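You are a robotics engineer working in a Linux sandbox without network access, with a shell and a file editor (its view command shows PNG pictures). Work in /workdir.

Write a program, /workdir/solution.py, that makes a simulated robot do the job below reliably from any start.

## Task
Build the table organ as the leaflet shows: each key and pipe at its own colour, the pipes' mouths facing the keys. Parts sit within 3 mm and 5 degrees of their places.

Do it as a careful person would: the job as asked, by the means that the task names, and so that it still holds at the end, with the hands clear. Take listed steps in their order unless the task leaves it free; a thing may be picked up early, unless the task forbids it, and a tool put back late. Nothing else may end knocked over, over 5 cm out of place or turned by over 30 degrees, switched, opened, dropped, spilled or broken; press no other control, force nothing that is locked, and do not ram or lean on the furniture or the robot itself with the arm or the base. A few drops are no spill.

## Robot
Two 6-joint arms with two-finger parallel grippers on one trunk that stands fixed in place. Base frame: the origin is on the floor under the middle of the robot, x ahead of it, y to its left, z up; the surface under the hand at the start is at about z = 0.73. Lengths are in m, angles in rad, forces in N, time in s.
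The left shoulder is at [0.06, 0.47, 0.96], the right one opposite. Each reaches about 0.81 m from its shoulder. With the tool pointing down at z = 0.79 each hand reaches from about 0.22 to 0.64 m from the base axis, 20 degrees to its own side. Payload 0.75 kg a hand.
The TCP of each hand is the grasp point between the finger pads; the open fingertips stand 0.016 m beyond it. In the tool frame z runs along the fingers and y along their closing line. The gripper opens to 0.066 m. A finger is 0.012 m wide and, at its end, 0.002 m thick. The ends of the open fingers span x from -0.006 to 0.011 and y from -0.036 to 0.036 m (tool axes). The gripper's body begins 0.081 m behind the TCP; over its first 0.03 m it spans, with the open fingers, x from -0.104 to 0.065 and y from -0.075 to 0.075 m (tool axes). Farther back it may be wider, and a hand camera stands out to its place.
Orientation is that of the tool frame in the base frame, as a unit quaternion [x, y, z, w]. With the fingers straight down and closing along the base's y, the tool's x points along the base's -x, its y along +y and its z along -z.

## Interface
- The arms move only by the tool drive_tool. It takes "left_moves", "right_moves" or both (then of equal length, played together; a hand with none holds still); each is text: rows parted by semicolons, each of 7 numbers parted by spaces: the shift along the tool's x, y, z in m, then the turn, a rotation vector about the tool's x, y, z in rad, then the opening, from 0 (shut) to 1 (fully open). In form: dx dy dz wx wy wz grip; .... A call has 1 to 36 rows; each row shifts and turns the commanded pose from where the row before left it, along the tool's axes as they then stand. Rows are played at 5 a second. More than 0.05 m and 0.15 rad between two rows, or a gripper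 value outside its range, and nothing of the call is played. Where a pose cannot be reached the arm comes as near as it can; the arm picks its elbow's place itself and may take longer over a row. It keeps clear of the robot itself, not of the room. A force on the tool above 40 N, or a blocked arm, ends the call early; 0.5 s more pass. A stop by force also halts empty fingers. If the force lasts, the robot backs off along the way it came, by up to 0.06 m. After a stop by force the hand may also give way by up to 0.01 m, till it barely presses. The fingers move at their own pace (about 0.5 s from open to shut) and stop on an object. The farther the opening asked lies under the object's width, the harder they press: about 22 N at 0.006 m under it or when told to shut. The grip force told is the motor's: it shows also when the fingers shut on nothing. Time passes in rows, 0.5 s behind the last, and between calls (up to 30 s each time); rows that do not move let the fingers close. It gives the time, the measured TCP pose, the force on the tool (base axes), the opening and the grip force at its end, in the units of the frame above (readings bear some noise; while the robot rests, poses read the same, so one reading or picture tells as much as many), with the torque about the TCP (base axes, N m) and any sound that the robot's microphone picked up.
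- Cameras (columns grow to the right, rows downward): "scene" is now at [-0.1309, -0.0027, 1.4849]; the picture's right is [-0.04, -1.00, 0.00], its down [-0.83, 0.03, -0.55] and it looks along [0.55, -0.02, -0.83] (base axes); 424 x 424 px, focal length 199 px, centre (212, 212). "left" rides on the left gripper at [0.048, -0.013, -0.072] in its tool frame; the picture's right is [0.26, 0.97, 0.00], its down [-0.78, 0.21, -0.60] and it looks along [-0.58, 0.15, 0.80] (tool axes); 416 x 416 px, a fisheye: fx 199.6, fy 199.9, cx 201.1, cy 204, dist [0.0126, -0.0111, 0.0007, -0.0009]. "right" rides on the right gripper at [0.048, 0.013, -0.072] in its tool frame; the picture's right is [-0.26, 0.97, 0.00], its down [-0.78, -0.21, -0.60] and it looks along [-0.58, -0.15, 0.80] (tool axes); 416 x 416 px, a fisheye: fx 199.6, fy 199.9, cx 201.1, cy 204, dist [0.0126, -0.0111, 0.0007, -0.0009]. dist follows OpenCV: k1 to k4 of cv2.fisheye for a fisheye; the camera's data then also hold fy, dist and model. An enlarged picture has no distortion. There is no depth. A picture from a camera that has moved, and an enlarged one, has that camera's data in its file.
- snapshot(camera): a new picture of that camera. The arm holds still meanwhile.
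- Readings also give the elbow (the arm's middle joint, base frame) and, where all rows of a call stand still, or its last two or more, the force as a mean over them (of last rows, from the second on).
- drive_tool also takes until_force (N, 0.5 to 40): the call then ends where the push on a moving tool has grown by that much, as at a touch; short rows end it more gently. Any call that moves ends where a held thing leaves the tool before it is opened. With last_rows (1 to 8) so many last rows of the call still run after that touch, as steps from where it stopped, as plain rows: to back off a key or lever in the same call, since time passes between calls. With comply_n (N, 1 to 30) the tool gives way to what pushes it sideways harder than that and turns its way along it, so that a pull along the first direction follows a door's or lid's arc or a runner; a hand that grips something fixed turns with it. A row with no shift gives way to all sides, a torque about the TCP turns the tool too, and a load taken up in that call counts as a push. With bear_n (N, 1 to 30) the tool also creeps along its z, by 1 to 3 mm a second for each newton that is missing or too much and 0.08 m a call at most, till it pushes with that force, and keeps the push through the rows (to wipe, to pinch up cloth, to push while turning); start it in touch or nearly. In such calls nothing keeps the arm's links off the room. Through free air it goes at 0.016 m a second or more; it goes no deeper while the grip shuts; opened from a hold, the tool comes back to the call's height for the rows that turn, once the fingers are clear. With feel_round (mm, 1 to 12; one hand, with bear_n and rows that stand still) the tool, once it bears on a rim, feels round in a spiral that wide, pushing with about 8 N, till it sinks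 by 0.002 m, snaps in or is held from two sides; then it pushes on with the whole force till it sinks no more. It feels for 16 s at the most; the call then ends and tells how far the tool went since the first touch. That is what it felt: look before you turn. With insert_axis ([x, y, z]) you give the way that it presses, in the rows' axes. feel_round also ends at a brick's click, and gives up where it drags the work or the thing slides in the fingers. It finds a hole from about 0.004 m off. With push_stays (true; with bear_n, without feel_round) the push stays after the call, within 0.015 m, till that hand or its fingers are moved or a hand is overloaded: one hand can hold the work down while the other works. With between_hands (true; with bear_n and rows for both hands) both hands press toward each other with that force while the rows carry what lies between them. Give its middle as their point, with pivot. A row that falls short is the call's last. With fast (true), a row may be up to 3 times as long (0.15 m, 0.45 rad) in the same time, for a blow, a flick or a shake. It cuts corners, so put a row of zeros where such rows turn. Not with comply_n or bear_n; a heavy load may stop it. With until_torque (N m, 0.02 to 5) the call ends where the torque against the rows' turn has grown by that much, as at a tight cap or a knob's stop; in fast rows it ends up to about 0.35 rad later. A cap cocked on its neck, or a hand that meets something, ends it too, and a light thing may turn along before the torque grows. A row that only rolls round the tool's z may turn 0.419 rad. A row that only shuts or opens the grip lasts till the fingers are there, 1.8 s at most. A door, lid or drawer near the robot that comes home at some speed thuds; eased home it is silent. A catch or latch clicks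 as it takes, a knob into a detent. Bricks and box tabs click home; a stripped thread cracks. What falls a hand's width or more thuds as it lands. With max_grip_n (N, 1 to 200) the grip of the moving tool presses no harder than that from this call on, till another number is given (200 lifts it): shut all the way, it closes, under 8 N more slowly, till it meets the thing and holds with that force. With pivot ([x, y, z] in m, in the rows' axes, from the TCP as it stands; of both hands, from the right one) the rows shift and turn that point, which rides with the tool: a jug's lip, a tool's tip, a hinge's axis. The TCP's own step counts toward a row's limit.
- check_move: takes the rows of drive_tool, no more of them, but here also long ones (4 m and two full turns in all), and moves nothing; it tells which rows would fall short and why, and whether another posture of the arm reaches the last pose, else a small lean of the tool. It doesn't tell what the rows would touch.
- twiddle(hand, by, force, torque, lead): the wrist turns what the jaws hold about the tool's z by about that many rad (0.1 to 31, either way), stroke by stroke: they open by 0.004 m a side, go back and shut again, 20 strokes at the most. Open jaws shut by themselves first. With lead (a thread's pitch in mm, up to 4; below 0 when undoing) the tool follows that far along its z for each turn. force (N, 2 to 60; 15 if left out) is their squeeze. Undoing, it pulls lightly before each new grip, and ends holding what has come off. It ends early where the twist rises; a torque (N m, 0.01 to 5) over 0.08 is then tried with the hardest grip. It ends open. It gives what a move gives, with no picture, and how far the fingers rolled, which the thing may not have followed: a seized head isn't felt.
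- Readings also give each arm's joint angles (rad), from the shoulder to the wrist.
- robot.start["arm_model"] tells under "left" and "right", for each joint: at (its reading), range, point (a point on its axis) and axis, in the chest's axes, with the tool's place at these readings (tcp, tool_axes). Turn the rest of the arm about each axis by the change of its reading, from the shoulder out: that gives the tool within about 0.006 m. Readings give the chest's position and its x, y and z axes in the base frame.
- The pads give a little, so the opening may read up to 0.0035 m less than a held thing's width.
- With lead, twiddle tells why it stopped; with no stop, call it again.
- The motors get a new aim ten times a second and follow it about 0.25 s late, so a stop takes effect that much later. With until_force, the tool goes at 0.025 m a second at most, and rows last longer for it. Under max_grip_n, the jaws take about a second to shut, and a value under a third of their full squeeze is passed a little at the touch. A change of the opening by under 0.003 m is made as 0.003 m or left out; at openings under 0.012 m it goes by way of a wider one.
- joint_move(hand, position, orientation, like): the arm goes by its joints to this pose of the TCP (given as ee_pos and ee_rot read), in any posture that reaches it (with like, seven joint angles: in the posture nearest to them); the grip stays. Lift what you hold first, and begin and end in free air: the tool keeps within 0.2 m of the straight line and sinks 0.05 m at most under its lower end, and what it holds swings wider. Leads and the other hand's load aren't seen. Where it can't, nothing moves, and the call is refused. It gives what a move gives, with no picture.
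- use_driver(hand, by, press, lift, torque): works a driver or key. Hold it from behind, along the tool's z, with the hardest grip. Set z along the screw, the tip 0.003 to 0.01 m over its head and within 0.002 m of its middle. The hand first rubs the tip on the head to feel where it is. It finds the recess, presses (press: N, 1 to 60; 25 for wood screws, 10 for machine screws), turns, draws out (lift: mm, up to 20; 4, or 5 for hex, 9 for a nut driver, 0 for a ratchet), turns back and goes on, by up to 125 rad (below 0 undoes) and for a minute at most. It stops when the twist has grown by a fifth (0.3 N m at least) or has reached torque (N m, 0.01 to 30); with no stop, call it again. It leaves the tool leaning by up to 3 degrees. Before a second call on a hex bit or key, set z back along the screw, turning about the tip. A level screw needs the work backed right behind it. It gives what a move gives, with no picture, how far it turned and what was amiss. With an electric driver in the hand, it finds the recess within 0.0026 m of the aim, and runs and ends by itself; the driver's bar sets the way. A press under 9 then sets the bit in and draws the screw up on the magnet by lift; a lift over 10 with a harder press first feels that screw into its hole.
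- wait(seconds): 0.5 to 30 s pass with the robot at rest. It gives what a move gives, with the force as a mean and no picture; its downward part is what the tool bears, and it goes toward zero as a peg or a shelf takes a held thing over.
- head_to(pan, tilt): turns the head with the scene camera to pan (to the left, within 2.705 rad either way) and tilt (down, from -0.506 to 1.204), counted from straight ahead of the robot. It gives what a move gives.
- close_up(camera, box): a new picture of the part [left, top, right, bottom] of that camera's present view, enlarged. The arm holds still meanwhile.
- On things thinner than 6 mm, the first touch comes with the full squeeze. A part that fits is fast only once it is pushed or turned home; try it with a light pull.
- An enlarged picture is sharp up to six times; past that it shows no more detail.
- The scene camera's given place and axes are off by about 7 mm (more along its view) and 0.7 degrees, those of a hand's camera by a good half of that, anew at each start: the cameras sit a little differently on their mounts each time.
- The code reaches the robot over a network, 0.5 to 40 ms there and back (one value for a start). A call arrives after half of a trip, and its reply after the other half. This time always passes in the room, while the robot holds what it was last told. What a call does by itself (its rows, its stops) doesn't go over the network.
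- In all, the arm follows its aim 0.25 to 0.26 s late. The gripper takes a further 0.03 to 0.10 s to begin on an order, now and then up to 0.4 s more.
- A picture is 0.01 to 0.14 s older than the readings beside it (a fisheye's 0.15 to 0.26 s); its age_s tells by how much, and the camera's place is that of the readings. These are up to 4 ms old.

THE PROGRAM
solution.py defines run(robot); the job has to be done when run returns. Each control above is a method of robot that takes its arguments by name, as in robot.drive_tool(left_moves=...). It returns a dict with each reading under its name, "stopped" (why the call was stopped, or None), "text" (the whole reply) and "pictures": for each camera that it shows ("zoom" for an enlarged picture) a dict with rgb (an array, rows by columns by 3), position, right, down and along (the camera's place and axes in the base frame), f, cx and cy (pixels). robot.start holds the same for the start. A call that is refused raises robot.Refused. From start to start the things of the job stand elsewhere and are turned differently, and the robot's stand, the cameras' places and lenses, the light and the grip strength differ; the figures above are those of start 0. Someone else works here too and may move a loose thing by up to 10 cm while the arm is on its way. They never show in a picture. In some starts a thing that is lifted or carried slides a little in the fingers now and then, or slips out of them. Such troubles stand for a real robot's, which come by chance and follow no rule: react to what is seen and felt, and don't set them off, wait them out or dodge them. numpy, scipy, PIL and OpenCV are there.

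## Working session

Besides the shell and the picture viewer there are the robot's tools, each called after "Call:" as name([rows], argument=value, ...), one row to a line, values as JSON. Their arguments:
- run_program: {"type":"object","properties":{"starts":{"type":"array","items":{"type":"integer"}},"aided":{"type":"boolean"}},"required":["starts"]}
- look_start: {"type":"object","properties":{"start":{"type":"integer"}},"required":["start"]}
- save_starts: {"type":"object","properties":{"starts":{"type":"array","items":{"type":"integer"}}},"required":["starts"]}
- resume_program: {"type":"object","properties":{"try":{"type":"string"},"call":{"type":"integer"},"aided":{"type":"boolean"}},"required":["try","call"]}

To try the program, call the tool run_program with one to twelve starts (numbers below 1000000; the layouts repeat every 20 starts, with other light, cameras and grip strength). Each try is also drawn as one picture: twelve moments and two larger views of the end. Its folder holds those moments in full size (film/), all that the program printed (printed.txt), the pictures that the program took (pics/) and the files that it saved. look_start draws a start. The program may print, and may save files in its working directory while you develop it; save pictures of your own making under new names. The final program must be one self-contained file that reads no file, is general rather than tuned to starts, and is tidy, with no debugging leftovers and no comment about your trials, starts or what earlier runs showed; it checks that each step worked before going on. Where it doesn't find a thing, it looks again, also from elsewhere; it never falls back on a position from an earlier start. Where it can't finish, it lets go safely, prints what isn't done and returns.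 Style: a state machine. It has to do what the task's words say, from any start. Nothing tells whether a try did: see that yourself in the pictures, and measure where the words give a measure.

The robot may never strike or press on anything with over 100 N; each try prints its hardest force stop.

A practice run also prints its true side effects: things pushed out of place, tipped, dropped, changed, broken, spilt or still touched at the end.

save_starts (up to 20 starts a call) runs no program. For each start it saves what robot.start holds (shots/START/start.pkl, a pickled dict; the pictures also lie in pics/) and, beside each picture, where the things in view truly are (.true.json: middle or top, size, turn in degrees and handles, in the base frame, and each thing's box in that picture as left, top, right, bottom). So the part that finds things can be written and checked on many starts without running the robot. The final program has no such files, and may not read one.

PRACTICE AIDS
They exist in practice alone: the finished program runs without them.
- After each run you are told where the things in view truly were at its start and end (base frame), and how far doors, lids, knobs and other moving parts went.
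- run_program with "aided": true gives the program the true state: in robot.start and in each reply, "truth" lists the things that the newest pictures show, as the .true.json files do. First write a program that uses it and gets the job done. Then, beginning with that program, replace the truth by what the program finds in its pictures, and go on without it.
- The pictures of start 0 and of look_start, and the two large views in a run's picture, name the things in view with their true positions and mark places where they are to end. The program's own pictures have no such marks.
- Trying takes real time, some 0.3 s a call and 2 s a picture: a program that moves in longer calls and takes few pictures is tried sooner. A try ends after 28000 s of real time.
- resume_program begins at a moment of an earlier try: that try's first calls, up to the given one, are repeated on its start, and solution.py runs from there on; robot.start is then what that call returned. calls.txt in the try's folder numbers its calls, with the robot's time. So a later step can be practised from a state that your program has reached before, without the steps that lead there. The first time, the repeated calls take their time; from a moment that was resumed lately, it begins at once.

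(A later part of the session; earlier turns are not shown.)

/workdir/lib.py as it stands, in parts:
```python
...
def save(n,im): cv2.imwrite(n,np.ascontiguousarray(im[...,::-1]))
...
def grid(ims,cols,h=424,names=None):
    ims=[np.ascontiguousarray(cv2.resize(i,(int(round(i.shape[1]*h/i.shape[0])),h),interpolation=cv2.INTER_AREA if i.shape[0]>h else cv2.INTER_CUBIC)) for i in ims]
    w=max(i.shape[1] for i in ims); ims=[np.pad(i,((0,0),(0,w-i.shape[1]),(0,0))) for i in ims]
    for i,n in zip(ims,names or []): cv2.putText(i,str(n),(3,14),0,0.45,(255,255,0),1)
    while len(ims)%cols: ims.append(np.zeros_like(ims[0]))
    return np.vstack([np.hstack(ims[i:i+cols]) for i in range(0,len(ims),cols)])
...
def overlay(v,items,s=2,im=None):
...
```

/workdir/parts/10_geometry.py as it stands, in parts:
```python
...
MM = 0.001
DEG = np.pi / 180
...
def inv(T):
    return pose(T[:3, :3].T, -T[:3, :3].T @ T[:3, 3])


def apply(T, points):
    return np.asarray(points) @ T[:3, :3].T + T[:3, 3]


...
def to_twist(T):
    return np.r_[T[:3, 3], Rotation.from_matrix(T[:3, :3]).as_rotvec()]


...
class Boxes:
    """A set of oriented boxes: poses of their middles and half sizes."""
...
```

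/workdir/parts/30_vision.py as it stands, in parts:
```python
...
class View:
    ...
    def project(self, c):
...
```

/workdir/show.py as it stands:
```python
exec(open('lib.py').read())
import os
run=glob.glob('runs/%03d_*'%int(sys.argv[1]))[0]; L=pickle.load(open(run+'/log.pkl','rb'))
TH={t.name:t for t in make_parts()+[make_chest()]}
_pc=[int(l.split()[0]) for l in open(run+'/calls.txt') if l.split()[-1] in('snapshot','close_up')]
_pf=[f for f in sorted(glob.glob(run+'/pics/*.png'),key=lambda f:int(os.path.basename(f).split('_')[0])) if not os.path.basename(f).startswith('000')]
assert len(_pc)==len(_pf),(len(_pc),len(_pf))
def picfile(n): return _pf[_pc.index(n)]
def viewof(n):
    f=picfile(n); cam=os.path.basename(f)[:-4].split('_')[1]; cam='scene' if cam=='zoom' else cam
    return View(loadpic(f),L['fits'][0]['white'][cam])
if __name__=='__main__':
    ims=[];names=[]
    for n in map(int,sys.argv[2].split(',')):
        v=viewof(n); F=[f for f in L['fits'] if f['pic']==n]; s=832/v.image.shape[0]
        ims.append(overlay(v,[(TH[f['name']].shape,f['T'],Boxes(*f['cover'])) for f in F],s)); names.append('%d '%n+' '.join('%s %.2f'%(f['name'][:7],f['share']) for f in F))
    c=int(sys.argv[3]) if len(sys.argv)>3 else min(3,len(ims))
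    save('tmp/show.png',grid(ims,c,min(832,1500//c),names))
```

Call:
run_program(starts=[0], aided=true)

```text
start 0: the program ran to its end; ended at 1120 s after 1234 calls; force stops 0; side effects: none; picture: runs/018_start0/film.png
truly, at the start (base frame, m): organ wind chest middle [0.497, -0.026, 0.769], turned 87.0 degrees; black key rail middle [0.271, 0.009, 0.748], turned -91.0 degrees; pipe rack board middle [0.358, -0.001, 0.75], turned -95.0 degrees; red organ key middle [0.597, -0.285, 0.738], turned -168.0 degrees; orange organ key middle [0.373, -0.339, 0.738], turned -80.0 degrees; yellow organ key middle [0.498, -0.514, 0.738], turned -172.0 degrees; green organ key middle [0.317, -0.236, 0.738], turned -97.0 degrees; teal organ key middle [0.336, -0.468, 0.738], turned -174.0 degrees; blue organ key middle [0.466, -0.332, 0.738], turned 154.0 degrees; purple organ key middle [0.333, -0.287, 0.738], turned -88.0 degrees; pink organ key middle [0.488, -0.251, 0.738], turned -85.0 degrees; red lipped organ pipe middle [0.448, 0.271, 0.841], turned -81.0 degrees; orange lipped organ pipe middle [0.445, 0.388, 0.833], turned -103.0 degrees; yellow lipped organ pipe middle [0.449, 0.213, 0.825], turned -84.0 degrees; green lipped organ pipe middle [0.447, 0.329, 0.821], turned -69.0 degrees; teal lipped organ pipe middle [0.374, 0.328, 0.815], turned -95.0 degrees
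truly, at the end (base frame, m): organ wind chest middle [0.497, -0.026, 0.769], turned 87.0 degrees; black key rail middle [0.461, -0.352, 0.748], turned 37.0 degrees; pipe rack board middle [0.442, -0.024, 0.806], turned -93.0 degrees; red organ key middle [0.531, -0.154, 0.804], turned 88.0 degrees; orange organ key middle [0.533, -0.118, 0.804], turned 87.0 degrees; yellow organ key middle [0.535, -0.082, 0.804], turned 87.0 degrees; green organ key middle [0.536, -0.046, 0.804], turned 87.0 degrees; teal organ key middle [0.537, -0.01, 0.804], turned 88.0 degrees; blue organ key middle [0.54, 0.026, 0.804], turned 87.0 degrees; purple organ key middle [0.541, 0.063, 0.804], turned 88.0 degrees; pink organ key middle [0.543, 0.098, 0.804], turned 88.0 degrees; red lipped organ pipe middle [0.437, -0.149, 0.891], turned 87.0 degrees; orange lipped organ pipe middle [0.564, 0.546, 0.744], turned 63.0 degrees; yellow lipped organ pipe middle [0.44, -0.078, 0.875], turned 88.0 degrees; green lipped organ pipe middle [0.442, -0.042, 0.872], turned 87.0 degrees; teal lipped organ pipe middle [0.443, -0.005, 0.865], turned 86.0 degrees
Setback: the chest wasn't seen well enough.
Setback: the key rail doesn't go in.
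Setback: the key rail can't be lined up.
Setback: the key rail can't be lined up.
Setback: the orange pipe can't be taken to its place as it is held.
Setback: the orange pipe can't be taken to its place as it is held.
Setback: the orange pipe can't be taken to its place as it is held.
   onchest 1225 pink pipe [-0.1 -0.1  0.1  1.3 -1.5 -1.1] 0.95/53 0.93/53 
Not in place: key rail, orange pipe.
real 1233s cpu 128s
```

```bash
cd /workdir; cat tmp/f2.txt; cat > v.sh <<'E'
#!/bin/bash
# v.sh RUN [from] [to]: compact log
cat /workdir/runs/$(printf %03d $1)_*/full.txt | sed -e 's/\[ */[/g; s/ *\]/]/g; s/\. / /g; s/\.\]/]/g; s/  */ /g; s/-0 /0 /g; s/-0\]/0]/g' | cut -c1-${W:-170}
E
chmod +x v.sh; ./v.sh 18 | head -120
```

```text
 0 [ 0.5  -0.03]   87 ......hh .. h.h..... stand [0.41 0.3 ] -88 worst 0.9 25s
 1 [ 0.45 -0.05]  -89 .h...... .. .hhhhhhh stand [0.47 0.32] -61 worst 0.9 26s
 2 [0.48 0.02]  -92 hhh..... .. .X.h..hh stand [0.51 0.36] -72 worst 1.3 29s
 3 [0.49 0.01]  -91 hh...... .. .Xhhh.hh stand [0.43 0.36] -82 worst 1.3 30s
 4 [ 0.49 -0.01]  -87 hh...... .. .Xhhhhhh stand [0.55 0.34] -96 worst 1.3 22s
 5 [ 0.49 -0.05]  -90 h....... .. .h.hh.hh stand [0.42 0.26] -95 worst 1.1 19s
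 6 [0.48 0.02]  -92 hh...... .. .X.hhhhh stand [0.36 0.34] -116 worst 1.2 29s
 7 [ 0.51 -0.03]  -90 h....... .. .Xhhhhhh stand [0.53 0.3 ] -100 worst 1.3 18s
 8 [ 0.44 -0.06]  -93 ........ .. .hhhh.hh stand [0.4 0.3] -88 worst 0.9 29s
 9 [ 0.62 -0.06]    8 ...XXXXX .. hXXhXXXX stand [0.5  0.22] -81 worst 1.6 9s
10 [ 0.54 -0.15]  -93 ........ .. .h.hh.hh stand [0.55 0.2 ] -119 worst 1.2 19s
11 [0.55 0.06]  -92 hhhh.... .h .XXhhhhh stand [0.45 0.39] -113 worst 1.5 23s
12 [ 0.53 -0.04]  -89 hhh..... .. .XXhhhhh stand [0.56 0.33] -73 worst 1.5 20s
13 [ 0.46 -0.06]  -90 .h...... .. .hhhhhhh stand [0.54 0.29] -63 worst 0.9 26s
14 [0.55 0.  ]  156 XX...... .. hhhh.... stand [0.36 0.32] -77 worst 2.0 20s
15 [0.47 0.02]  -90 hh...... .. .h.h..hh stand [0.56 0.36] -75 worst 2.1 29s
16 [0.48 0.01]  -83 h....... .. .X..hhhh stand [0.45 0.37] -81 worst 1.8 22s
17 [ 0.44 -0.1 ]  -88 ........ .. .hhhh.hh stand [0.32 0.27] -72 worst 1.0 28s
18 [ 0.53 -0.02] -177 XXX..... .. hhhhh... stand [0.5  0.23] -65 worst 1.0 21s
19 [0.48 0.02]  -88 hhh..... .. .X.hh.hh stand [0.47 0.35] -82 worst 1.8 25s
survey [15] missing []
Setback: the chest wasn't seen well enough.
survey [50] missing []
calibrated [86] [array([-10., -10., 8., 30., 9., 3]), array([3., -12., 13., -18., -0., 16])] [array([1.3, 3.1, 1 , -2.4, 3.8, 6.6]), array([-0.3, -0.9, -0.9, -2.6, 0 , 2]
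survey [89] missing []
[92 95s] red key: right tip[0 -32 6] z[0 -0.2 -1] x[0 1 -0.2] q[0.3 1 0.9 0.2 1.2 -1.6] gap16 cost0.59
 closed [112] w19.0 off [-1 0 0.4 0 -0.4 0]
 next [115] right tip[0 -33 5] z[0 -0.2 -1] x[0 1 -0.2] q[0.6 0.9 1 -0.1 1.1 0.7] gap6 cost0.24
 122 [-2.3 1.2 31.9] [-2 1.2 32.9] rot [2 0.1 -0.6] 1.00 0.83 0.98 0.63 true [-2 -1 32]
 127 [0.2 1.6 18.9] [0.2 1.6 18.6] rot [-0.6 -0.1 0] 1.00 0.83 0.98 0.75 true [0 0 19]
 132 [-0.7 0.8 14.9] [-0.9 0.8 14.7] rot [-0.4 0.1 0.3] 1.00 0.83 1.00 0.81 true [0 -1 15]
 136 [-0.3 0.2 -0.7] [-0.2 0.2 -0.5] rot [0.5 0.3 -0.2] 1.00 0.87 0.98 0.93 true [0 -1 0]
 onchest 140 red key [0.1 0.1 -0.1 0.2 0.1 0] 1.00/128 1.00/127 
[143 138s] orange key: right tip[0 10 6] z[0 -0.2 -1] x[0 -1 0.2] q[0.4 0.6 1.9 0 0.9 0.1] gap16 cost0.23
 closed [157] w19.0 off [-0.4 0 -0.1 0 0.6 0]
 next [160] right tip[0 10 5] z[0 -0.2 -1] x[0 -1 0.2] q[0.7 0.8 1.1 -0.2 1 -2.3] gap6 cost0.14
 166 [0 2.9 30.7] [-0.4 2.8 31.4] rot [1.3 0.2 0.7] 1.00 0.75 0.96 0.00 true [0 2 32]
 171 [-1.6 -1.2 20.7] [-1.5 -1.2 20.7] rot [0 0.2 -0.3] 1.00 0.74 0.95 0.00 true [-2 -2 22]
 176 [-0.2 0.4 16.5] [-0.3 0.4 16.5] rot [0 0.3 0.1] 1.00 0.72 0.92 0.00 true [-1 0 18]
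 180 [-0.2 -0.4 -0.5] [-0.4 -0.4 -0.5] rot [0 -0.1 0.3] 1.00 0.76 0.98 0.00 true [0 -1 1]
 onchest 184 orange key [-0.2 -0.6 -0.3 0.1 -0.1 0] 0.96/126 1.00/131 
[187 173s] yellow key: right tip[0 10 6] z[0 -0.2 -1] x[0 -1 0.2] q[-0.2 0.7 1.6 0.3 0.9 1] gap16 cost0.10
 closed [202] w19.0 off [0.9 0 -0.5 0 1.7 0]
 next [205] right tip[0 9 6] z[0 -0.2 -1] x[0 -1 0.2] q[0.8 0.9 0.9 -0.2 1.1 -2.3] gap6 cost0.17
 212 [-2.5 0.4 30.6] [-2.6 0.4 31.1] rot [1 0 0.1] 1.00 0.76 0.99 0.00 true [-3 0 32]
 217 [-0.8 -0.1 19.7] [-0.8 -0.1 19.8] rot [0.3 0 0] 1.00 0.74 0.97 0.00 true [-1 -1 21]
 221 [-0.6 0.1 -1.5] [-0.5 0.1 -0.8] rot [1.4 -0.1 -0.2] 1.00 0.76 0.98 0.00 true [0 -1 0]
 onchest 225 yellow key [0 -0.2 0 0 0 -0.5] 0.91/119 0.93/122 
[228 211s] green key: right tip[0 10 7] z[0 -0.4 -0.9] x[0 -0.9 0.4] q[0.5 0.7 1.8 0.3 1 0.5] gap16 cost0.36
 closed [242] w19.0 off [-0.3 0 -0.1 0 0.5 0]
 next [245] right tip[0 10 7] z[0 -0.4 -0.9] x[0 -0.9 0.4] q[0.9 0.9 0.9 -0.4 1 -2] gap6 cost0.20
 252 [-3.3 -1.2 34.4] [-3.1 -1.2 33.2] rot [-2.4 -0.1 -0.2] 1.00 0.78 0.99 0.00 true [-3 -1 35]
 257 [-0.8 1.5 18.9] [-0.8 1.5 20.3] rot [2.6 -0.2 -0.1] 1.00 0.74 0.99 0.00 true [-1 1 20]
 262 [-0.3 0.4 15.2] [-0.3 0.4 15.2] rot [0 0.1 -0.1] 1.00 0.70 0.99 0.00 true [0 0 16]
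 266 [-0.3 0.1 -0.7] [-0.3 0.1 -0.2] rot [1 -0.1 0.2] 1.00 0.75 0.99 0.00 true [0 1 1]
 onchest 270 green key [-0.6 0.6 0.2 -0.1 -0.1 -0.4] 0.93/111 1.00/120 
[273 249s] teal key: right tip[0 32 7] z[0 -0.6 -0.8] x[0 -0.8 0.6] q[-0.5 0.6 2.2 0.6 0.9 0.4] gap16 cost0.44
 closed [287] w19.0 off [-0.5 0 0.3 0 0 0]
 next [290] right tip[0 32 7] z[0 -0.6 -0.8] x[0 -0.8 0.6] q[1 1 0.9 -0.6 1 -1.8] gap6 cost0.39
 298 [-2.4 0.4 31.8] [-2.7 0.4 32] rot [0.3 -0.2 0.6] 1.00 0.63 0.93 0.00 true [-2 1 32]
 303 [-2.9 -0.1 17.5] [-2.7 -0.1 17.7] rot [0.3 0.1 -0.5] 1.00 0.64 0.98 0.00 true [-3 1 18]
 308 [0.4 1.2 16.6] [0.3 1.2 16.6] rot [-0.1 0.2 0.1] 1.00 0.61 0.99 0.00 true [1 2 17]
 313 [-0.8 0.3 15.6] [-0.8 0.3 15.6] rot [0 -0.1 -0.1] 1.00 0.64 0.98 0.00 true [-1 1 16]
 317 [0.1 -0.1 -0.4] [0 -0.1 -0.7] rot [-0.4 -0.2 0.2] 1.00 0.72 0.98 0.00 true [0 1 0]
 onchest 321 teal key [-0.4 0.6 0 0 -0.1 0.2] 0.86/95 0.81/91 
[324 290s] blue key: right tip[0 32 8] z[0 -0.7 -0.7] x[0 0.7 -0.7] q[-0.1 0.6 2.2 1.5 0.7 -2.6] gap16 cost0.36
 closed [338] w19.0 off [-0.4 0 0.8 0 -0.6 0]
 next [341] right tip[0 31 7] z[0 -0.7 -0.7] x[0 0.7 -0.7] q[1 1.1 0.8 -0.8 1 1.4] gap6 cost1.10
 349 [-1 1.8 31.9] [-1 1.8 31.6] rot [-0.5 -0.2 -0.1] 1.00 0.72 0.98 0.00 true [-1 3 32]
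 354 [1.4 -0.8 22.7] [1.3 -0.8 22.8] rot [0.2 -0.5 0.2] 1.00 0.63 0.98 0.00 true [1 0 23]
 359 [-1.8 1 13.7] [-1.7 1 13.9] rot [0.4 0.8 -0.2] 1.00 0.66 0.93 0.00 true [-2 2 14]
 364 [-0.1 0.1 15.2] [-0.1 0.1 15.3] rot [0.2 -0.4 -0.1] 1.00 0.70 0.96 0.00 true [0 1 16]
 368 [0.6 -0.2 1.1] [0.5 -0.2 1] rot [-0.1 -0.1 0.1] 1.00 0.56 0.86 0.00 true [0 1 1]
 onchest 372 blue key [-0.3 0.2 -0.1 0 0 -0.9] 0.89/56 0.89/57 
[375 332s] purple key: right tip[0 -32 7] z[0 0.4 -0.9] x[0 -0.9 -0.4] q[0.8 0.3 2.5 -1.7 0.3 2.4] gap16 cost1.54
 closed [397] w19.1 off [0.4 0 0.3 0 -0.1 0]
 next [400] right tip[0 -33 8] z[0 0.4 -0.9] x[0 -0.9 -0.4] q[0.8 0.3 2.1 -0.3 -0.5 -0.8] gap14 cost0.38 | left tip[0 32 8] z[0 -0.7 -0.7] x[0 -0.7 0.7] q[1.2 0.3 1.7 2 -
 REFUSED 402 joint_move it found no way there; nothing moved
 closed [423] w19.0 off [-0.5 0 0.7 0 0.8 0]
 next [430] left tip[0 32 8] z[0 -0.7 -0.7] x[0 -0.7 0.7] q[0.9 0.8 1.4 -1 0.7 -1.5] gap6 cost0.39
 REFUSED 431 joint_move it found no way there; nothing moved
 REFUSED 433 joint_move it found no way there; nothing moved
 REFUSED 433 joint_move it found no way there; nothing moved
 441 [2.4 -1.5 30.6] [2 -1.5 31] rot [0.8 -0.4 0.7] 0.99 0.59 0.88 0.00 true [3 -1 31]
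 446 [0.2 -0.2 21.3] [0.3 -0.2 21.2] rot [-0.1 0.2 -0.2] 1.00 0.68 0.95 0.00 true [0 1 22]
 451 [0.6 -0.2 16.8] [0.5 -0.2 16.8] rot [0.1 0 0.2] 1.00 0.73 0.95 0.00 true [1 1 17]
 455 [0.7 0.6 0.6] [0.6 0.6 0.5] rot [-0.2 0 0.4] 1.00 0.79 1.00 0.00 true [1 2 1]
 onchest 459 purple key [0.5 0.7 0 0 0.1 0.1] 0.86/80 0.79/81 
[462 413s] pink key: right tip[0 -32 6] z[0 0.2 -1] x[0 1 0.2] q[0.5 0.6 1.9 -0.2 0.5 -2.5] gap16 cost0.29
 closed [483] w19.2 off [-0.5 0 -0.2 0 -0.3 0]
 next [486] right tip[0 -32 8] z[0 0.2 -1] x[0 1 0.2] q[1.1 0.4 1.9 -2 0.5 -2] gap14 cost0.36 | left tip[0 32 8] z[0 -0.7 -0.7] x[0 -0.7 0.7] q[1.1 0.2 2 1.6 -0.5 0.5] ga
 closed [505] w19.0 off [1 0 -0.2 0 -0.3 0]
 next [514] left tip[0 31 9] z[0 -0.7 -0.7] x[0 -0.7 0.7] q[0.9 0.7 1.6 -1.1 0.6 -1.4] gap6 cost0.43
 REFUSED 515 joint_move it found no way there; nothing moved
 REFUSED 517 joint_move it found no way there; nothing moved
 REFUSED 517 joint_move it found no way there; nothing moved
 525 [0.6 -0.2 32.2] [0.5 -0.2 32.9] rot [1.3 -0.3 0.2] 1.00 0.77 0.93 0.00 true [1 1 32]
 530 [-0.5 1.3 19.3] [-0.4 1.3 19.5] rot [0.4 0 -0.1] 1.00 0.79 0.97 0.00 true [-1 1 19]
 534 [-0.6 -0.3 17.8] [-0.7 -0.3 17.6] rot [-0.3 0.2 0.1] 1.00 0.80 0.99 0.00 true [-1 0 18]
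 538 [0.2 -0.3 1.3] [0.2 -0.3 1.1] rot [-0.5 0 0.1] 1.00 0.76 0.99 0.00 true [0 1 1]
 onchest 542 pink key [0.2 -0.4 0.3 0 0 0.3] 0.86/89 0.79/81 
[545 492s] key rail: right tip[-36 0 24] z[0.3 0 -1] x[1 0 0.3] q[1.1 0.6 1.7 0.2 0.6 2.5] gap16 cost0.23
 closed [566] w31.4 off [-0.2 0 0.1 0 0 0]
 next [569] right tip[-36 0 24] z[0.3 0 -1] x[1 0 0.3] q[0.7 0.9 1 0.2 1.1 2.2] gap6 cost0.94
 577 [0 0.6 29.1] [-0.1 4 30.4] rot [2.1 -0.2 0.6] 0.99 0.86 0.95 0.80 true [0 2 30]
 582 [0.5 -0.7 20.2] [0.5 -1.3 23.3] rot [0.6 -0.6 -0.1] 1.00 0.86 0.95 0.71 true [1 -2 20]
 587 [1 -0.3 15.2] [1 -2.3 14.9] rot [5.8 0 -0.4] 0.99 0.86 0.96 0.77 true [0 -1 14]
 nofit 592 key rail 0.43 95
 592 [2 -1.9 13.7] [1.9 -0.4 21.6] rot [-8.4 -1.4 0.2] 0.99 0.84 0.95 0.43 true [-1 2 14]
 597 [-2.2 1.5 14] [-2.2 3.3 11.9] rot [2.3 0.4 0.3] 0.99 0.84 0.95 0.67 true [-2 1 11]
 602 [0.5 -0.2 14.2] [0.5 -0.3 17.5] rot [-0.2 -0.6 0] 0.99 0.86 0.95 0.59 true [0 -1 14]
 606 [0.9 1.4 0.9] [0.7 -2.1 11] rot [7.4 -1.9 -0.5] 1.00 0.85 0.97 0.90 true [0 -2 6]
Setback: the key rail doesn't go in.
 next [607] right tip[-35 -1 24] z[0.2 -0.1 -1] x[1 0 0.2] q[0.7 0.8 1.1 0.1 1 2.3] gap6 cost1.61
 612 [-2.5 -0.2 27.1] [-2.5 -0.6 25.2] rot [2.7 0.4 -0.1] 1.00 0.86 0.97 0.83 true [-2 1 27]
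 617 [0.1 -1.2 18.9] [0.1 -1.6 18.5] rot [-6.6 0.1 -0.1] 0.99 0.73 0.97 0.53 true [0 2 19]
 622 [0 -2.5 15.6] [0 -0.2 18.7] rot [-0.8 -0.6 0.4] 1.00 0.81 0.95 0.54 true [-1 2 15]
 627 [-0.7 4.1 13.1] [-0.7 5.1 13.2] rot [1.1 0 0.2] 0.99 0.85 0.96 0.62 true [-1 4 12]
 632 [1.3 -0.1 16.9] [1.3 -1.4 15.3] rot [6.9 0.3 -0.3] 1.00 0.87 0.95 0.89 true [1 -1 15]
 nofit 637 key rail 0.43 93
 637 [-0.6 -4.5 12.9] [-0.7 -2.3 20.6] rot [-10.3 -1.4 0.3] 0.99 0.84 0.98 0.43 true [0 1 16]
 642 [0.4 1.4 16.7] [0.4 2.1 16.7] rot [8.3 0 0.1] 0.99 0.87 0.99 0.72 true [0 1 15]
 647 [0.5 -3.9 14.1] [0.4 -4.1 18.9] rot [-7.3 -0.9 -0.1] 1.00 0.80 0.98 0.51 true [0 2 14]
 652 [0.7 4.9 14.5] [0.7 4.4 14.8] rot [1.9 0 -0.1] 0.99 0.89 0.97 0.60 true [0 3 13]
 657 [-1.2 0.8 12.3] [-1.2 1.3 11.7] rot [0.3 0.1 0.1] 0.99 0.85 0.98 0.56 true [-1 0 11]
Setback: the key rail can't be lined up.
 next [661] right tip[-34 0 23] z[0.2 -0.1 -1] x[1 0 0.2] q[0.7 0.9 0.9 0.1 1.2 2.3] gap6 cost2.77
 665 [-0.2 -1.4 30.9] [-0.3 2 27.6] rot [-0.3 0.6 0.6] 1.00 0.89 0.97 0.62 true [0 1 29]
 670 [0.6 0.7 20.5] [0.6 1.9 21.7] rot [0.3 -0.2 0.2] 1.00 0.88 0.98 0.64 true [0 1 20]
 675 [0.3 -1.1 14.8] [0.3 -3 14.9] rot [3.5 0 -0.3] 0.99 0.87 0.99 0.60 true [0 -1 13]
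 680 [1 1 14] [1 1.3 18.7] rot [-0.9 -0.9 0] 0.99 0.87 0.98 0.56 true [0 3 14]
 685 [-0.8 -1.4 14.9] [-0.8 0 15.3] rot [-0.1 -0.1 0.2] 0.99 0.88 0.98 0.56 true [-1 1 13]
 nofit 690 key rail 0.49 116
 690 [0.9 0.1 14.6] [0.9 -2.5 16] rot [-5.3 -0.2 -0.5] 0.99 0.88 0.99 0.49 true [-1 1 12]
 695 [-1.5 1.5 13.9] [-1.5 4.6 11.8] rot [3 0.4 0.6] 0.99 0.87 0.97 0.66 true [-1 2 11]
 700 [-0.2 -0.2 10.9] [-0.2 -2.3 16.6] rot [4.7 -1 -0.3] 0.99 0.89 0.98 0.67 true [-1 -1 12]
 705 [0.4 -3.6 17.4] [0.4 -2.8 18.1] rot [-6.5 -0.1 0.1] 1.00 0.82 0.99 0.50 true [0 2 15]
 710 [-1 4.1 12.8] [-1 4.6 12] rot [1.6 0.1 0.1] 0.99 0.89 0.99 0.67 true [-1 3 11]
Setback: the key rail can't be lined up.
survey [731] missing []
```

```bash
cd /workdir && ./v.sh 18 | tail -n +121 | cut -c1-140; cat > show2.py <<'E'
# show2.py RUN pic:name,... : fits of the named thing that follow the picture (head fits are logged under the next hand picture), cropped
exec(open('show.py').read().split("if __name__")[0])
ims=[];names=[]
for it in sys.argv[2].split(','):
    n,name=it.split(':'); n=int(n); v=viewof(n); cam=v.dist is None
    F=[f for f in L['fits'] if f['pic'] in((n,n+1) if cam else (n,)) and name in f['name'] and (np.linalg.norm(f['T'][:3,3])>0.5)==cam]
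    f=F[-1]; sh=TH[f['name']].shape; uv=v.project(apply(f['T'],TH[f['name']].surface)); lo=np.maximum(uv.min(0)-15,0).astype(int); hi=np.minimum(uv.max(0)+15,v.image.shape[1::-1]).astype(int)
    s=max(1,min(6,int(1500/int(sys.argv[3])/(hi-lo).max()))); im=overlay(v,[(sh,f['T'],Boxes(*f['cover']))],s)[lo[1]*s:hi[1]*s,lo[0]*s:hi[0]*s]
    ims.append(im); names.append('%d %s %.2f'%(n,f['name'],f['share']))
h=max(i.shape[0] for i in ims); ims=[np.pad(i,((0,h-i.shape[0]),(0,0),(0,0))) for i in ims]
save('tmp/show.png',grid(ims,int(sys.argv[3]),h,names))
E
python show2.py 18 576:rail,586:rail,591:rail,605:rail 1
```

```text
[734 643s] pipe rack: right tip[36 0 31] z[0.5 0 -0.9] x[0.9 0 0.5] q[0.9 0.8 1.5 0.6 0.5 2.1] gap16 cost0.22
 closed [750] w31.0 off [-0.1 0 0.3 0 -0.1 0]
 next [753] right tip[36 0 31] z[0.5 0 -0.9] x[0.9 0 0.5] q[0.8 0.8 1.2 0.5 0.8 2.1] gap6 cost0.69
 759 [0.3 -1.3 31.8] [0.2 1.5 35.3] rot [0.5 -0.6 0.5] 0.99 0.88 0.99 0.98 true [0 0 34]
 764 [0.9 -2 20.8] [0.9 -4.3 21.7] rot [-0.3 -0.2 -0.4] 0.99 0.91 0.92 0.98 true [0 -3 21]
 769 [0.1 -1.7 14.4] [0.1 0.1 16.3] rot [-0.3 -0.3 0.3] 0.99 0.93 0.94 0.97 true [0 -1 15]
 774 [0.6 -0.9 15.4] [0.6 -0.7 15.4] rot [-0.4 0 0] 0.99 0.92 0.91 0.98 true [0 0 16]
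 779 [-0.2 -0.6 14.1] [-0.2 -0.4 13.8] rot [0 0 0] 1.00 0.94 0.90 0.98 true [-1 0 14]
 783 [0.3 0.3 0.5] [0.3 0.3 0.3] rot [0.5 0 0] 0.95 0.95 0.88 0.98 true [0 0 0]
 onchest 787 pipe rack [0.5 0.5 0.3 0.1 0 0] 1.00/449 1.00/447 
[790 687s] red pipe: left tip[0 0 153] z[0 0.9 -0.4] x[0 0.4 0.9] q[0.9 0.3 2.3 -1.8 0.9 -0.6] gap16 cost0.59
 closed [810] w25.0 off [0.7 0 0.8 0 0.3 0]
 next [813] left tip[0 1 153] z[0 0.9 -0.4] x[0 0.4 0.9] q[0.8 0.4 1.9 2.1 0.6 -0.6] gap14 cost0.44 | right tip[0 0 192] z[0 -0.3 -0.9] x[0 
 closed [836] w25.0 off [1.1 0 0.4 0 0.4 0]
 next [844] right tip[0 1 191] z[0 -0.3 -0.9] x[0 0.9 -0.3] q[0.8 0.3 1.4 -0.3 1.2 0.9] gap6 cost0.43
 851 [-1.3 -0.8 65.4] [-1.3 -0.8 65.4] rot [-0.1 -0.1 0] 0.99 0.88 0.89 0.97 true [-3 -2 64]
 856 [-0.5 -0.1 46.6] [-0.3 -0.1 46.6] rot [0 0.3 0.2] 0.99 0.87 0.91 0.98 true [-1 -2 45]
 860 [0.7 0.5 1] [0.9 0.2 1] rot [0.5 0.3 0] 0.98 0.89 0.95 1.00 true [0 -2 0]
 onchest 864 red pipe [0.1 0.1 0.2 -0.7 0.1 -0.8] 0.94/108 0.96/115 
[867 771s] orange pipe: left tip[0 0 173] z[0 0 -1] x[0 -1 0] q[0.2 0.2 1.8 0 1.2 0] gap16 cost0.05
 closed [886] w24.2 off [-0.3 0 0.4 0 0.1 0]
Setback: the orange pipe can't be taken to its place as it is held.
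Setback: the orange pipe can't be taken to its place as it is held.
Setback: the orange pipe can't be taken to its place as it is held.
 nofit 907 orange pipe 0.47 63
survey [907] missing []
[910 819s] yellow pipe: left tip[0 0 120] z[0 0.8 -0.6] x[0 0.6 0.8] q[0.9 0.4 2.1 -1.4 0.7 -1] gap16 cost0.46
 closed [925] w23.4 off [0.8 0 0.6 0 0.2 0]
 next [928] left tip[0 1 120] z[0 0.8 -0.6] x[0 0.6 0.8] q[1.1 0.4 1.7 2.1 -0.5 -0.1] gap14 cost0.75 | right tip[0 0 161] z[0 -0.6 -0.8] x[0
 REFUSED 932 joint_move it found no way there; nothing moved
 REFUSED 932 joint_move it found no way there; nothing moved
 closed [952] w23.4 off [1.6 0 -1.4 0 -0.3 0]
 next [959] right tip[0 3 162] z[0 -0.6 -0.8] x[0 0.8 -0.6] q[1 0.4 1.4 -0.6 1 1.3] gap6 cost0.40
 968 [-0.5 1 65] [-0.5 1 65] rot [0 -0.1 -0.2] 0.99 0.86 0.91 0.87 true [-2 0 64]
 973 [0.1 -2.5 50.7] [-0.1 -2.2 50.7] rot [-0.5 -0.3 -0.3] 0.99 0.84 0.92 0.84 true [-2 -3 50]
 978 [-0.5 -0.3 44.7] [-0.4 -0.4 44.7] rot [0.2 0.1 0] 0.99 0.84 0.93 0.92 true [-2 -2 44]
 982 [0.2 -0.4 0.2] [0.5 -0.3 0.2] rot [-0.2 0.5 -0.4] 0.99 0.81 0.96 0.86 true [-1 -1 0]
 onchest 986 yellow pipe [-0.1 0 0 -0.1 0.5 1.3] 0.73/91 0.73/91 
[989 904s] green pipe: left tip[0 0 112] z[-0.6 0 -0.8] x[-0.8 0 0.6] q[0.5 0.7 1.3 -0.4 1.6 -0.6] gap16 cost0.48
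 closed [1010] w22.6 off [0.2 0 0.9 0 0.8 0]
 next [1013] left tip[-1 0 111] z[-0.6 0 -0.8] x[-0.8 0 0.6] q[0.8 0.8 1 0.5 1 2.1] gap6 cost1.46
 1021 [-5.5 -0.1 63.8] [-4.9 0.1 63.8] rot [-0.4 1.2 0] 0.98 0.91 1.00 0.98 true [-6 -2 63]
 1026 [-1.8 2.3 47.9] [-1.6 2.1 47.9] rot [0.2 0.4 -0.4] 0.99 0.83 0.99 0.97 true [-3 0 48]
 1031 [-0.2 -0.5 45.2] [-0.1 -0.4 45.2] rot [-0.1 0.2 0.2] 0.98 0.98 0.98 0.97 true [-2 -1 45]
 1035 [-0.3 0 0.6] [-0.3 -0.4 0.6] rot [0.6 0 0.4] 0.98 0.95 0.94 0.99 true [-1 -1 1]
 onchest 1039 green pipe [-0.2 -0.2 0.1 -0.1 0.4 -0.9] 0.86/130 0.84/130 
[1042 954s] teal pipe: left tip[0 0 141] z[-0.6 0 -0.8] x[0.8 0 -0.6] q[0.7 0.3 1.8 -0.5 1.4 2.4] gap16 cost0.17
 closed [1056] w21.8 off [-0.8 0 0.3 0 0.1 0]
 next [1059] left tip[0 0 141] z[-0.6 0 -0.8] x[0.8 0 -0.6] q[0.7 0.7 1.1 0.5 1 -1.1] gap6 cost0.47
 1067 [-2.6 4.3 60.3] [-2.5 3.9 60.3] rot [0.8 0.2 0] 0.99 0.82 0.92 0.94 true [-3 3 60]
 1072 [1.8 -0.6 47.6] [1.7 -0.7 47.6] rot [0.2 -0.1 0.1] 0.98 0.78 0.93 0.95 true [0 -1 47]
 1077 [0.9 -0.5 43.6] [0.8 -0.5 43.6] rot [0.1 -0.3 0.2] 0.98 0.83 0.91 0.97 true [-1 -1 44]
 1081 [0.7 -0.3 -0.1] [0.4 -0.4 -0.1] rot [0.1 -0.5 0.2] 0.98 0.76 0.93 1.00 true [-1 -2 0]
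 onchest 1085 teal pipe [-0.1 0.1 -0.4 -0.8 0.6 -2] 0.79/97 0.81/100 
[1088 994s] blue pipe: left tip[0 0 109] z[-0.3 0 -0.9] x[0.9 0 -0.3] q[0.8 0.5 1.5 -0.2 1.4 2.6] gap16 cost0.14
 closed [1103] w21.0 off [0.6 0 0 0 -0.1 0]
 next [1106] left tip[0 0 107] z[-0.3 0 -0.9] x[0.9 0 -0.3] q[0.8 0.7 1 0.3 1.2 -0.9] gap6 cost0.37
 1112 [-1.4 1.5 59.3] [-1.5 1.5 59.3] rot [-0.1 -0.2 -0.2] 0.98 0.88 0.94 0.87 
 1117 [-1.6 1.7 48.8] [-1.4 1.4 48.8] rot [0.6 0.4 0.5] 0.97 0.85 0.97 0.92 
 1122 [0.2 -0.2 45.2] [0.1 -0.1 45.2] rot [-0.1 -0.1 0.1] 0.97 0.82 0.95 0.88 
 1126 [0.3 -0.5 -0.1] [-0.1 -0.6 -0.1] rot [0.2 -0.8 -0.2] 0.96 0.78 0.95 0.95 
 onchest 1130 blue pipe [-0.1 0 -0.2 0.1 0.5 -0.8] 0.81/95 0.84/96 
[1133 1035s] purple pipe: left tip[0 0 118] z[-0.3 0 -0.9] x[0.9 0 -0.3] q[0.5 0.1 2.1 -0.4 1 2] gap16 cost0.09
 closed [1146] w20.2 off [0.3 0 0.2 0 -0.2 0]
 next [1149] left tip[0 0 118] z[-0.3 0 -0.9] x[0.9 0 -0.3] q[0.7 0.6 1.2 0.3 1.2 -1] gap6 cost0.30
 1156 [-3.7 4.9 62.2] [-3.3 4.5 62.2] rot [0.7 0.8 -0.1] 0.98 0.84 0.96 0.94 
 1161 [-0.4 0.5 48.7] [-0.4 0.5 48.7] rot [0 0.1 -0.4] 0.97 0.87 0.93 0.90 
 1166 [1 0.6 44.2] [0.9 0.6 44.2] rot [0.1 -0.2 0.2] 0.97 0.91 0.90 0.92 
 1170 [0.5 -0.7 -0.1] [0.2 -0.8 -0.1] rot [0.2 -0.5 0.2] 0.96 0.91 0.95 0.96 
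 onchest 1174 purple pipe [0.1 -0.1 0 1.2 0.6 0.2] 0.83/86 0.81/83 
[1177 1074s] pink pipe: left tip[0 0 114] z[-0.3 0 -0.9] x[0.9 0 -0.3] q[0.7 0.4 1.8 -0.3 1.3 2.5] gap16 cost0.09
 closed [1191] w19.4 off [0.1 0 -0.2 0 -0.1 0]
 next [1194] left tip[0 0 114] z[-0.3 0 -0.9] x[0.9 0 -0.3] q[0.7 0.5 1.3 0.3 1.1 -1.1] gap6 cost0.29
 1200 [-5.5 3.6 63.4] [-5 3.4 63.4] rot [0.4 1 -0.3] 0.96 0.92 0.88 0.91 
 1205 [1.3 -0.8 49.5] [1.3 -0.8 49.5] rot [0 0 0.2] 0.97 0.81 0.92 0.96 
 1210 [0.5 -0.1 44.2] [0.5 -0.1 44.2] rot [0 0 0] 0.96 0.85 0.95 0.90 
 1214 [0.7 0.2 0.3] [0.2 -0.2 0.3] rot [0.7 -1 0.7] 0.95 0.81 0.84 0.91 
 onchest 1218 pink pipe [-0.1 0 0.9 1.4 -1.7 -0.3] 0.84/86 0.84/86 BAD
 onchest 1224 pink pipe [-0.1 -0.1 0.2 1.3 -1.5 -1.2] 0.96/54 0.93/53 
 onchest 1225 orange key [-0.2 -0.2 0.1 0 0 -0.3] 0.97/36 0.95/35 
 onchest 1225 pipe rack [0 0 -0.2 0.2 0 0] 0.96/203 0.96/203 
 onchest 1225 red pipe [0.2 -0.1 -0.1 -0.4 0.2 -0.4] 0.99/81 0.99/81 
 onchest 1225 yellow pipe [0 -0.2 0.1 -0.6 0.1 0.9] 0.95/106 0.95/106 
 onchest 1225 green pipe [-0.1 0 0 -0.5 0.2 -0.5] 0.93/98 0.93/98 
 onchest 1225 teal pipe [0.2 -0.1 0 -0.6 0.3 -1.8] 0.96/91 0.96/91 
 onchest 1225 blue pipe [0 -0.1 0 -0.5 0.2 -0.9] 0.94/82 0.94/82 
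 onchest 1225 purple pipe [0.1 0 -0.1 -0.7 0.3 -0.9] 0.98/56 1.00/57 
 onchest 1225 pink pipe [-0.1 -0.1 0.1 1.3 -1.5 -1.1] 0.95/53 0.93/53 
Not in place: key rail, orange pipe.
real 1233s cpu 128s
```

View /workdir/tmp/show.png

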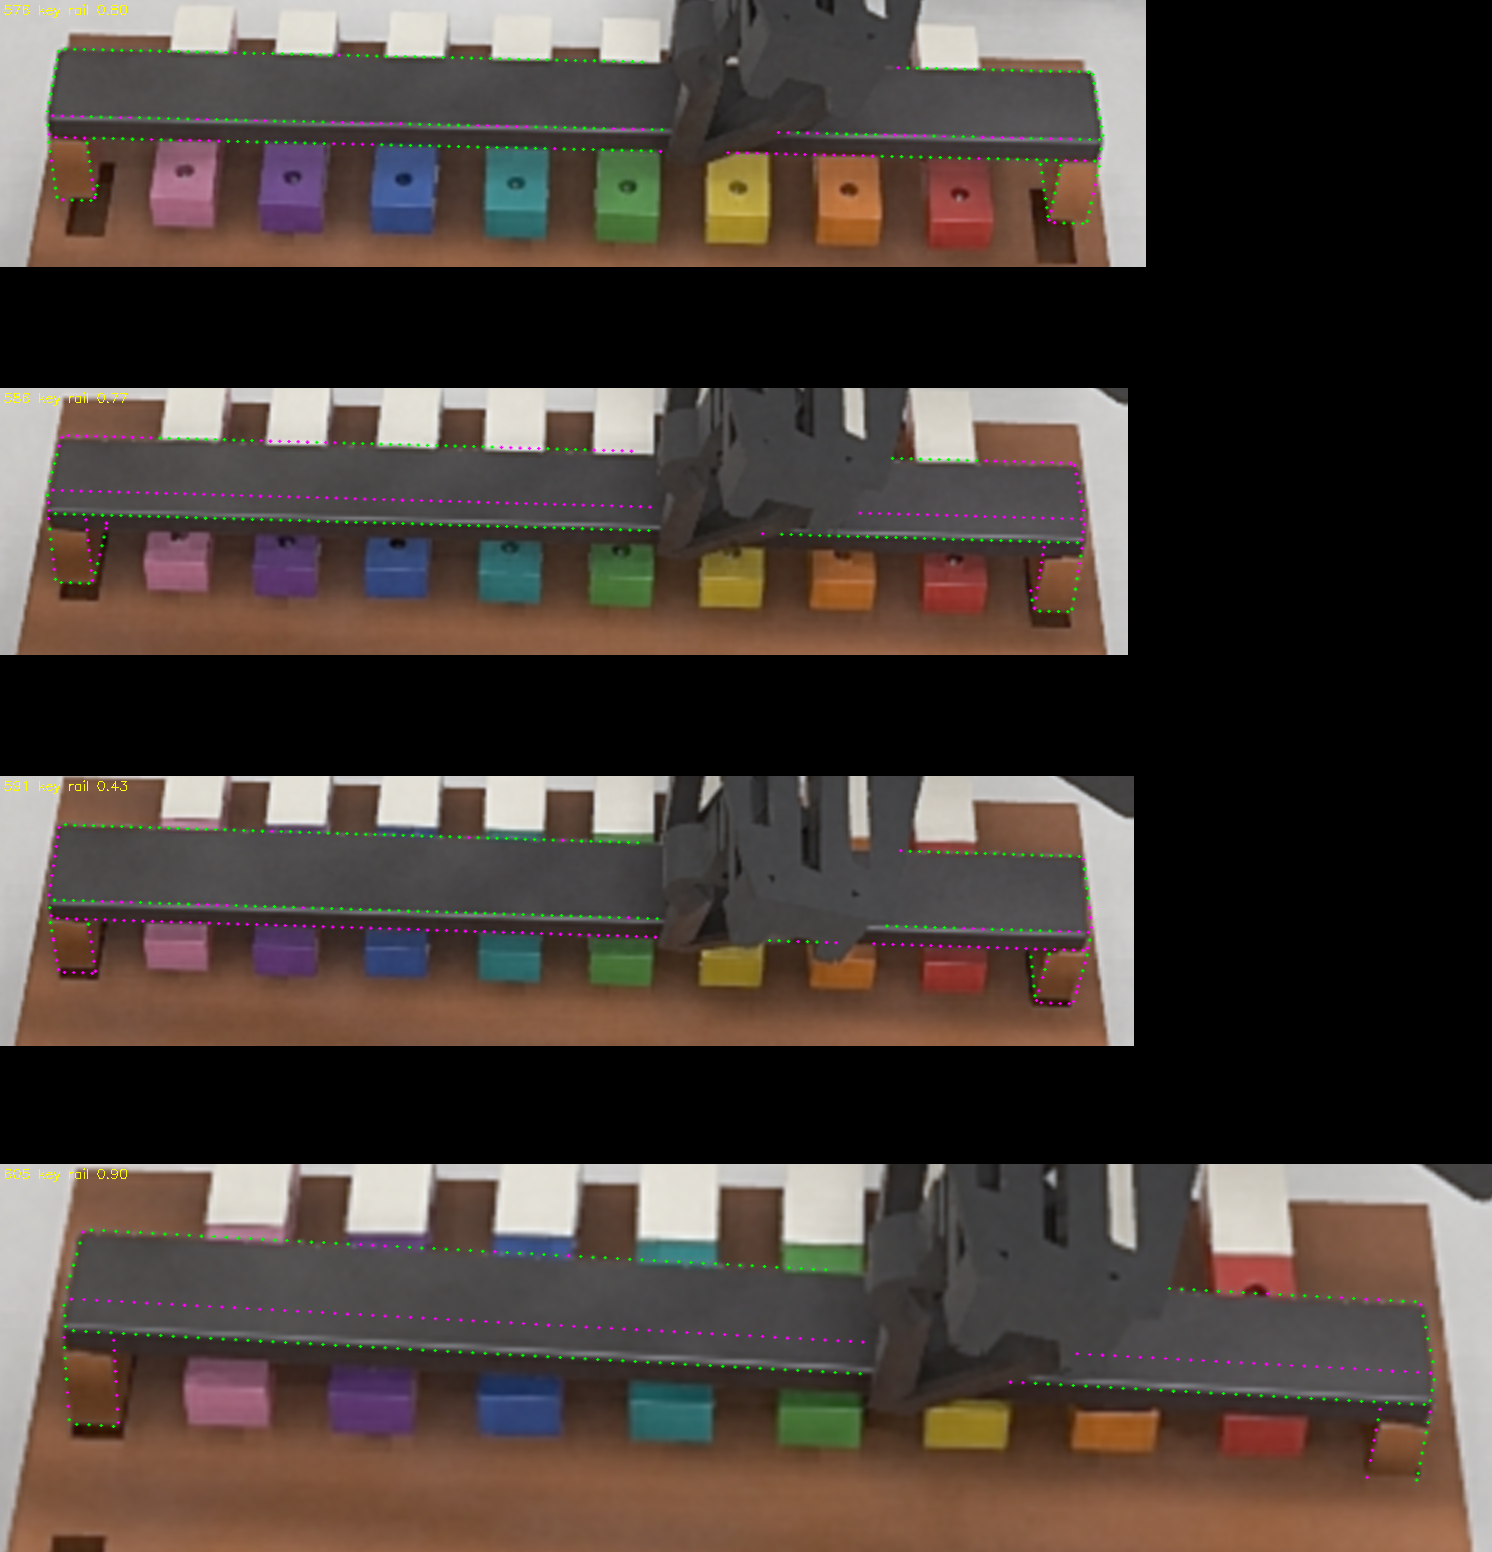

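```bash
cd /workdir && cat > tmp/a.py <<'E'
import sys; sys.argv=['x','18']
exec(open('show.py').read().split("if __name__")[0])
for f in L['fits']:
    if 15<f['pic']<88 and f['name']=='chest': print(f['pic'],os.path.basename(picfile(f['pic'])),'%.2f'%f['share'],f['found'],f['ok'],(to_twist(inv(f['T0'])@f['T'])/np.r_[[MM]*3,[DEG]*3]).round(1))
E
python tmp/a.py; python kin.py 18; sed -e "s/^MT=.*/MT={'left':from_twist(np.array([1.3,3.1,1,-2.4,3.8,6.6])*1e-3),'right':from_twist(np.array([-0.3,-0.9,-0.9,-2.6,0,2])*1e-3)}/" -e "s/for use in (.*): E=/for use in ([],['play'],['play','base']): E=/" -e "/if side=='left'/,\$d" kin3.py > tmp/k3.py; python tmp/k3.py
```

```text
22 026_left.png 0.93 252 True [-2.2  4.5 15.1 -2.  -1.2 -1. ]
30 035_right.png 0.97 224 True [-0.8  5.8 18.2 -0.3 -0.  -0.4]
33 039_right.png 0.98 282 True [ 1.1 10.  18.9  0.1 -1.   0.3]
37 043_right.png 1.00 249 True [-1.3  7.5 20.1 -1.   0.3 -0.1]
42 049_right.png 0.96 336 True [-1.7  7.5 19.4 -0.6 -0.3 -1. ]
47 055_zoom.png 1.00 507 True [-0.  0. -0. -0.  0. -0.]
50 058_zoom.png 1.00 366 True [ 0.  -0.1 -0.1  0.   0.  -0. ]
56 065_left.png 0.93 253 True [-2.4  8.8 18.5 -0.5 -0.1 -0.7]
61 071_left.png 0.88 201 True [-8.1 10.6 19.5 -0.6  0.1 -0.5]
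69 081_right.png 0.99 223 True [-0.5  7.  17.7 -0.4  0.1 -0.1]
72 085_right.png 0.98 280 True [ 1.   9.8 20.1  0.2 -1.2  0.2]
76 089_right.png 0.99 259 True [-2.4  6.4 19.2 -1.   0.5 -0.2]
81 095_right.png 0.96 332 True [-2.9  8.8 19.1 -0.7 -0.2 -0.9]
86 101_zoom.png 1.00 507 True [-0.   0.1  0.  -0.   0.  -0. ]
75
left [] 9 cost 65 off [-20.  -7.   5.  40.  13. -20.]
left ['play'] 9 cost 49 off [-20.  -7.   3.  42.  16. -16.] play [-0.7 -0.7 -0.6 -1.1 -1.4 -1.5]
left ['play', 'base'] 9 cost 24 off [-3. -3.  1. 36.  7. -1.] base [ 1.7  4.6  3.5 -3.   4.2 -0.4] play [-0.9 -0.7 -1.  -1.1 -0.5 -0.8]
right [] 41 cost 150 off [  4.  -2.  -3. -17.   9.  23.]
right ['play'] 41 cost 87 off [  5.  -3.  -3. -18.   9.  24.] play [-1.2 -0.8 -1.  -0.8 -0.9 -0.9]
right ['play', 'base'] 41 cost 66 off [  2.  -9.   6. -16.   4.  21.] base [-1.2  0.1  0.2 -2.4  1.5 -0.5] play [-1.1 -0.8 -1.1 -0.8 -0.9 -1.2]
```

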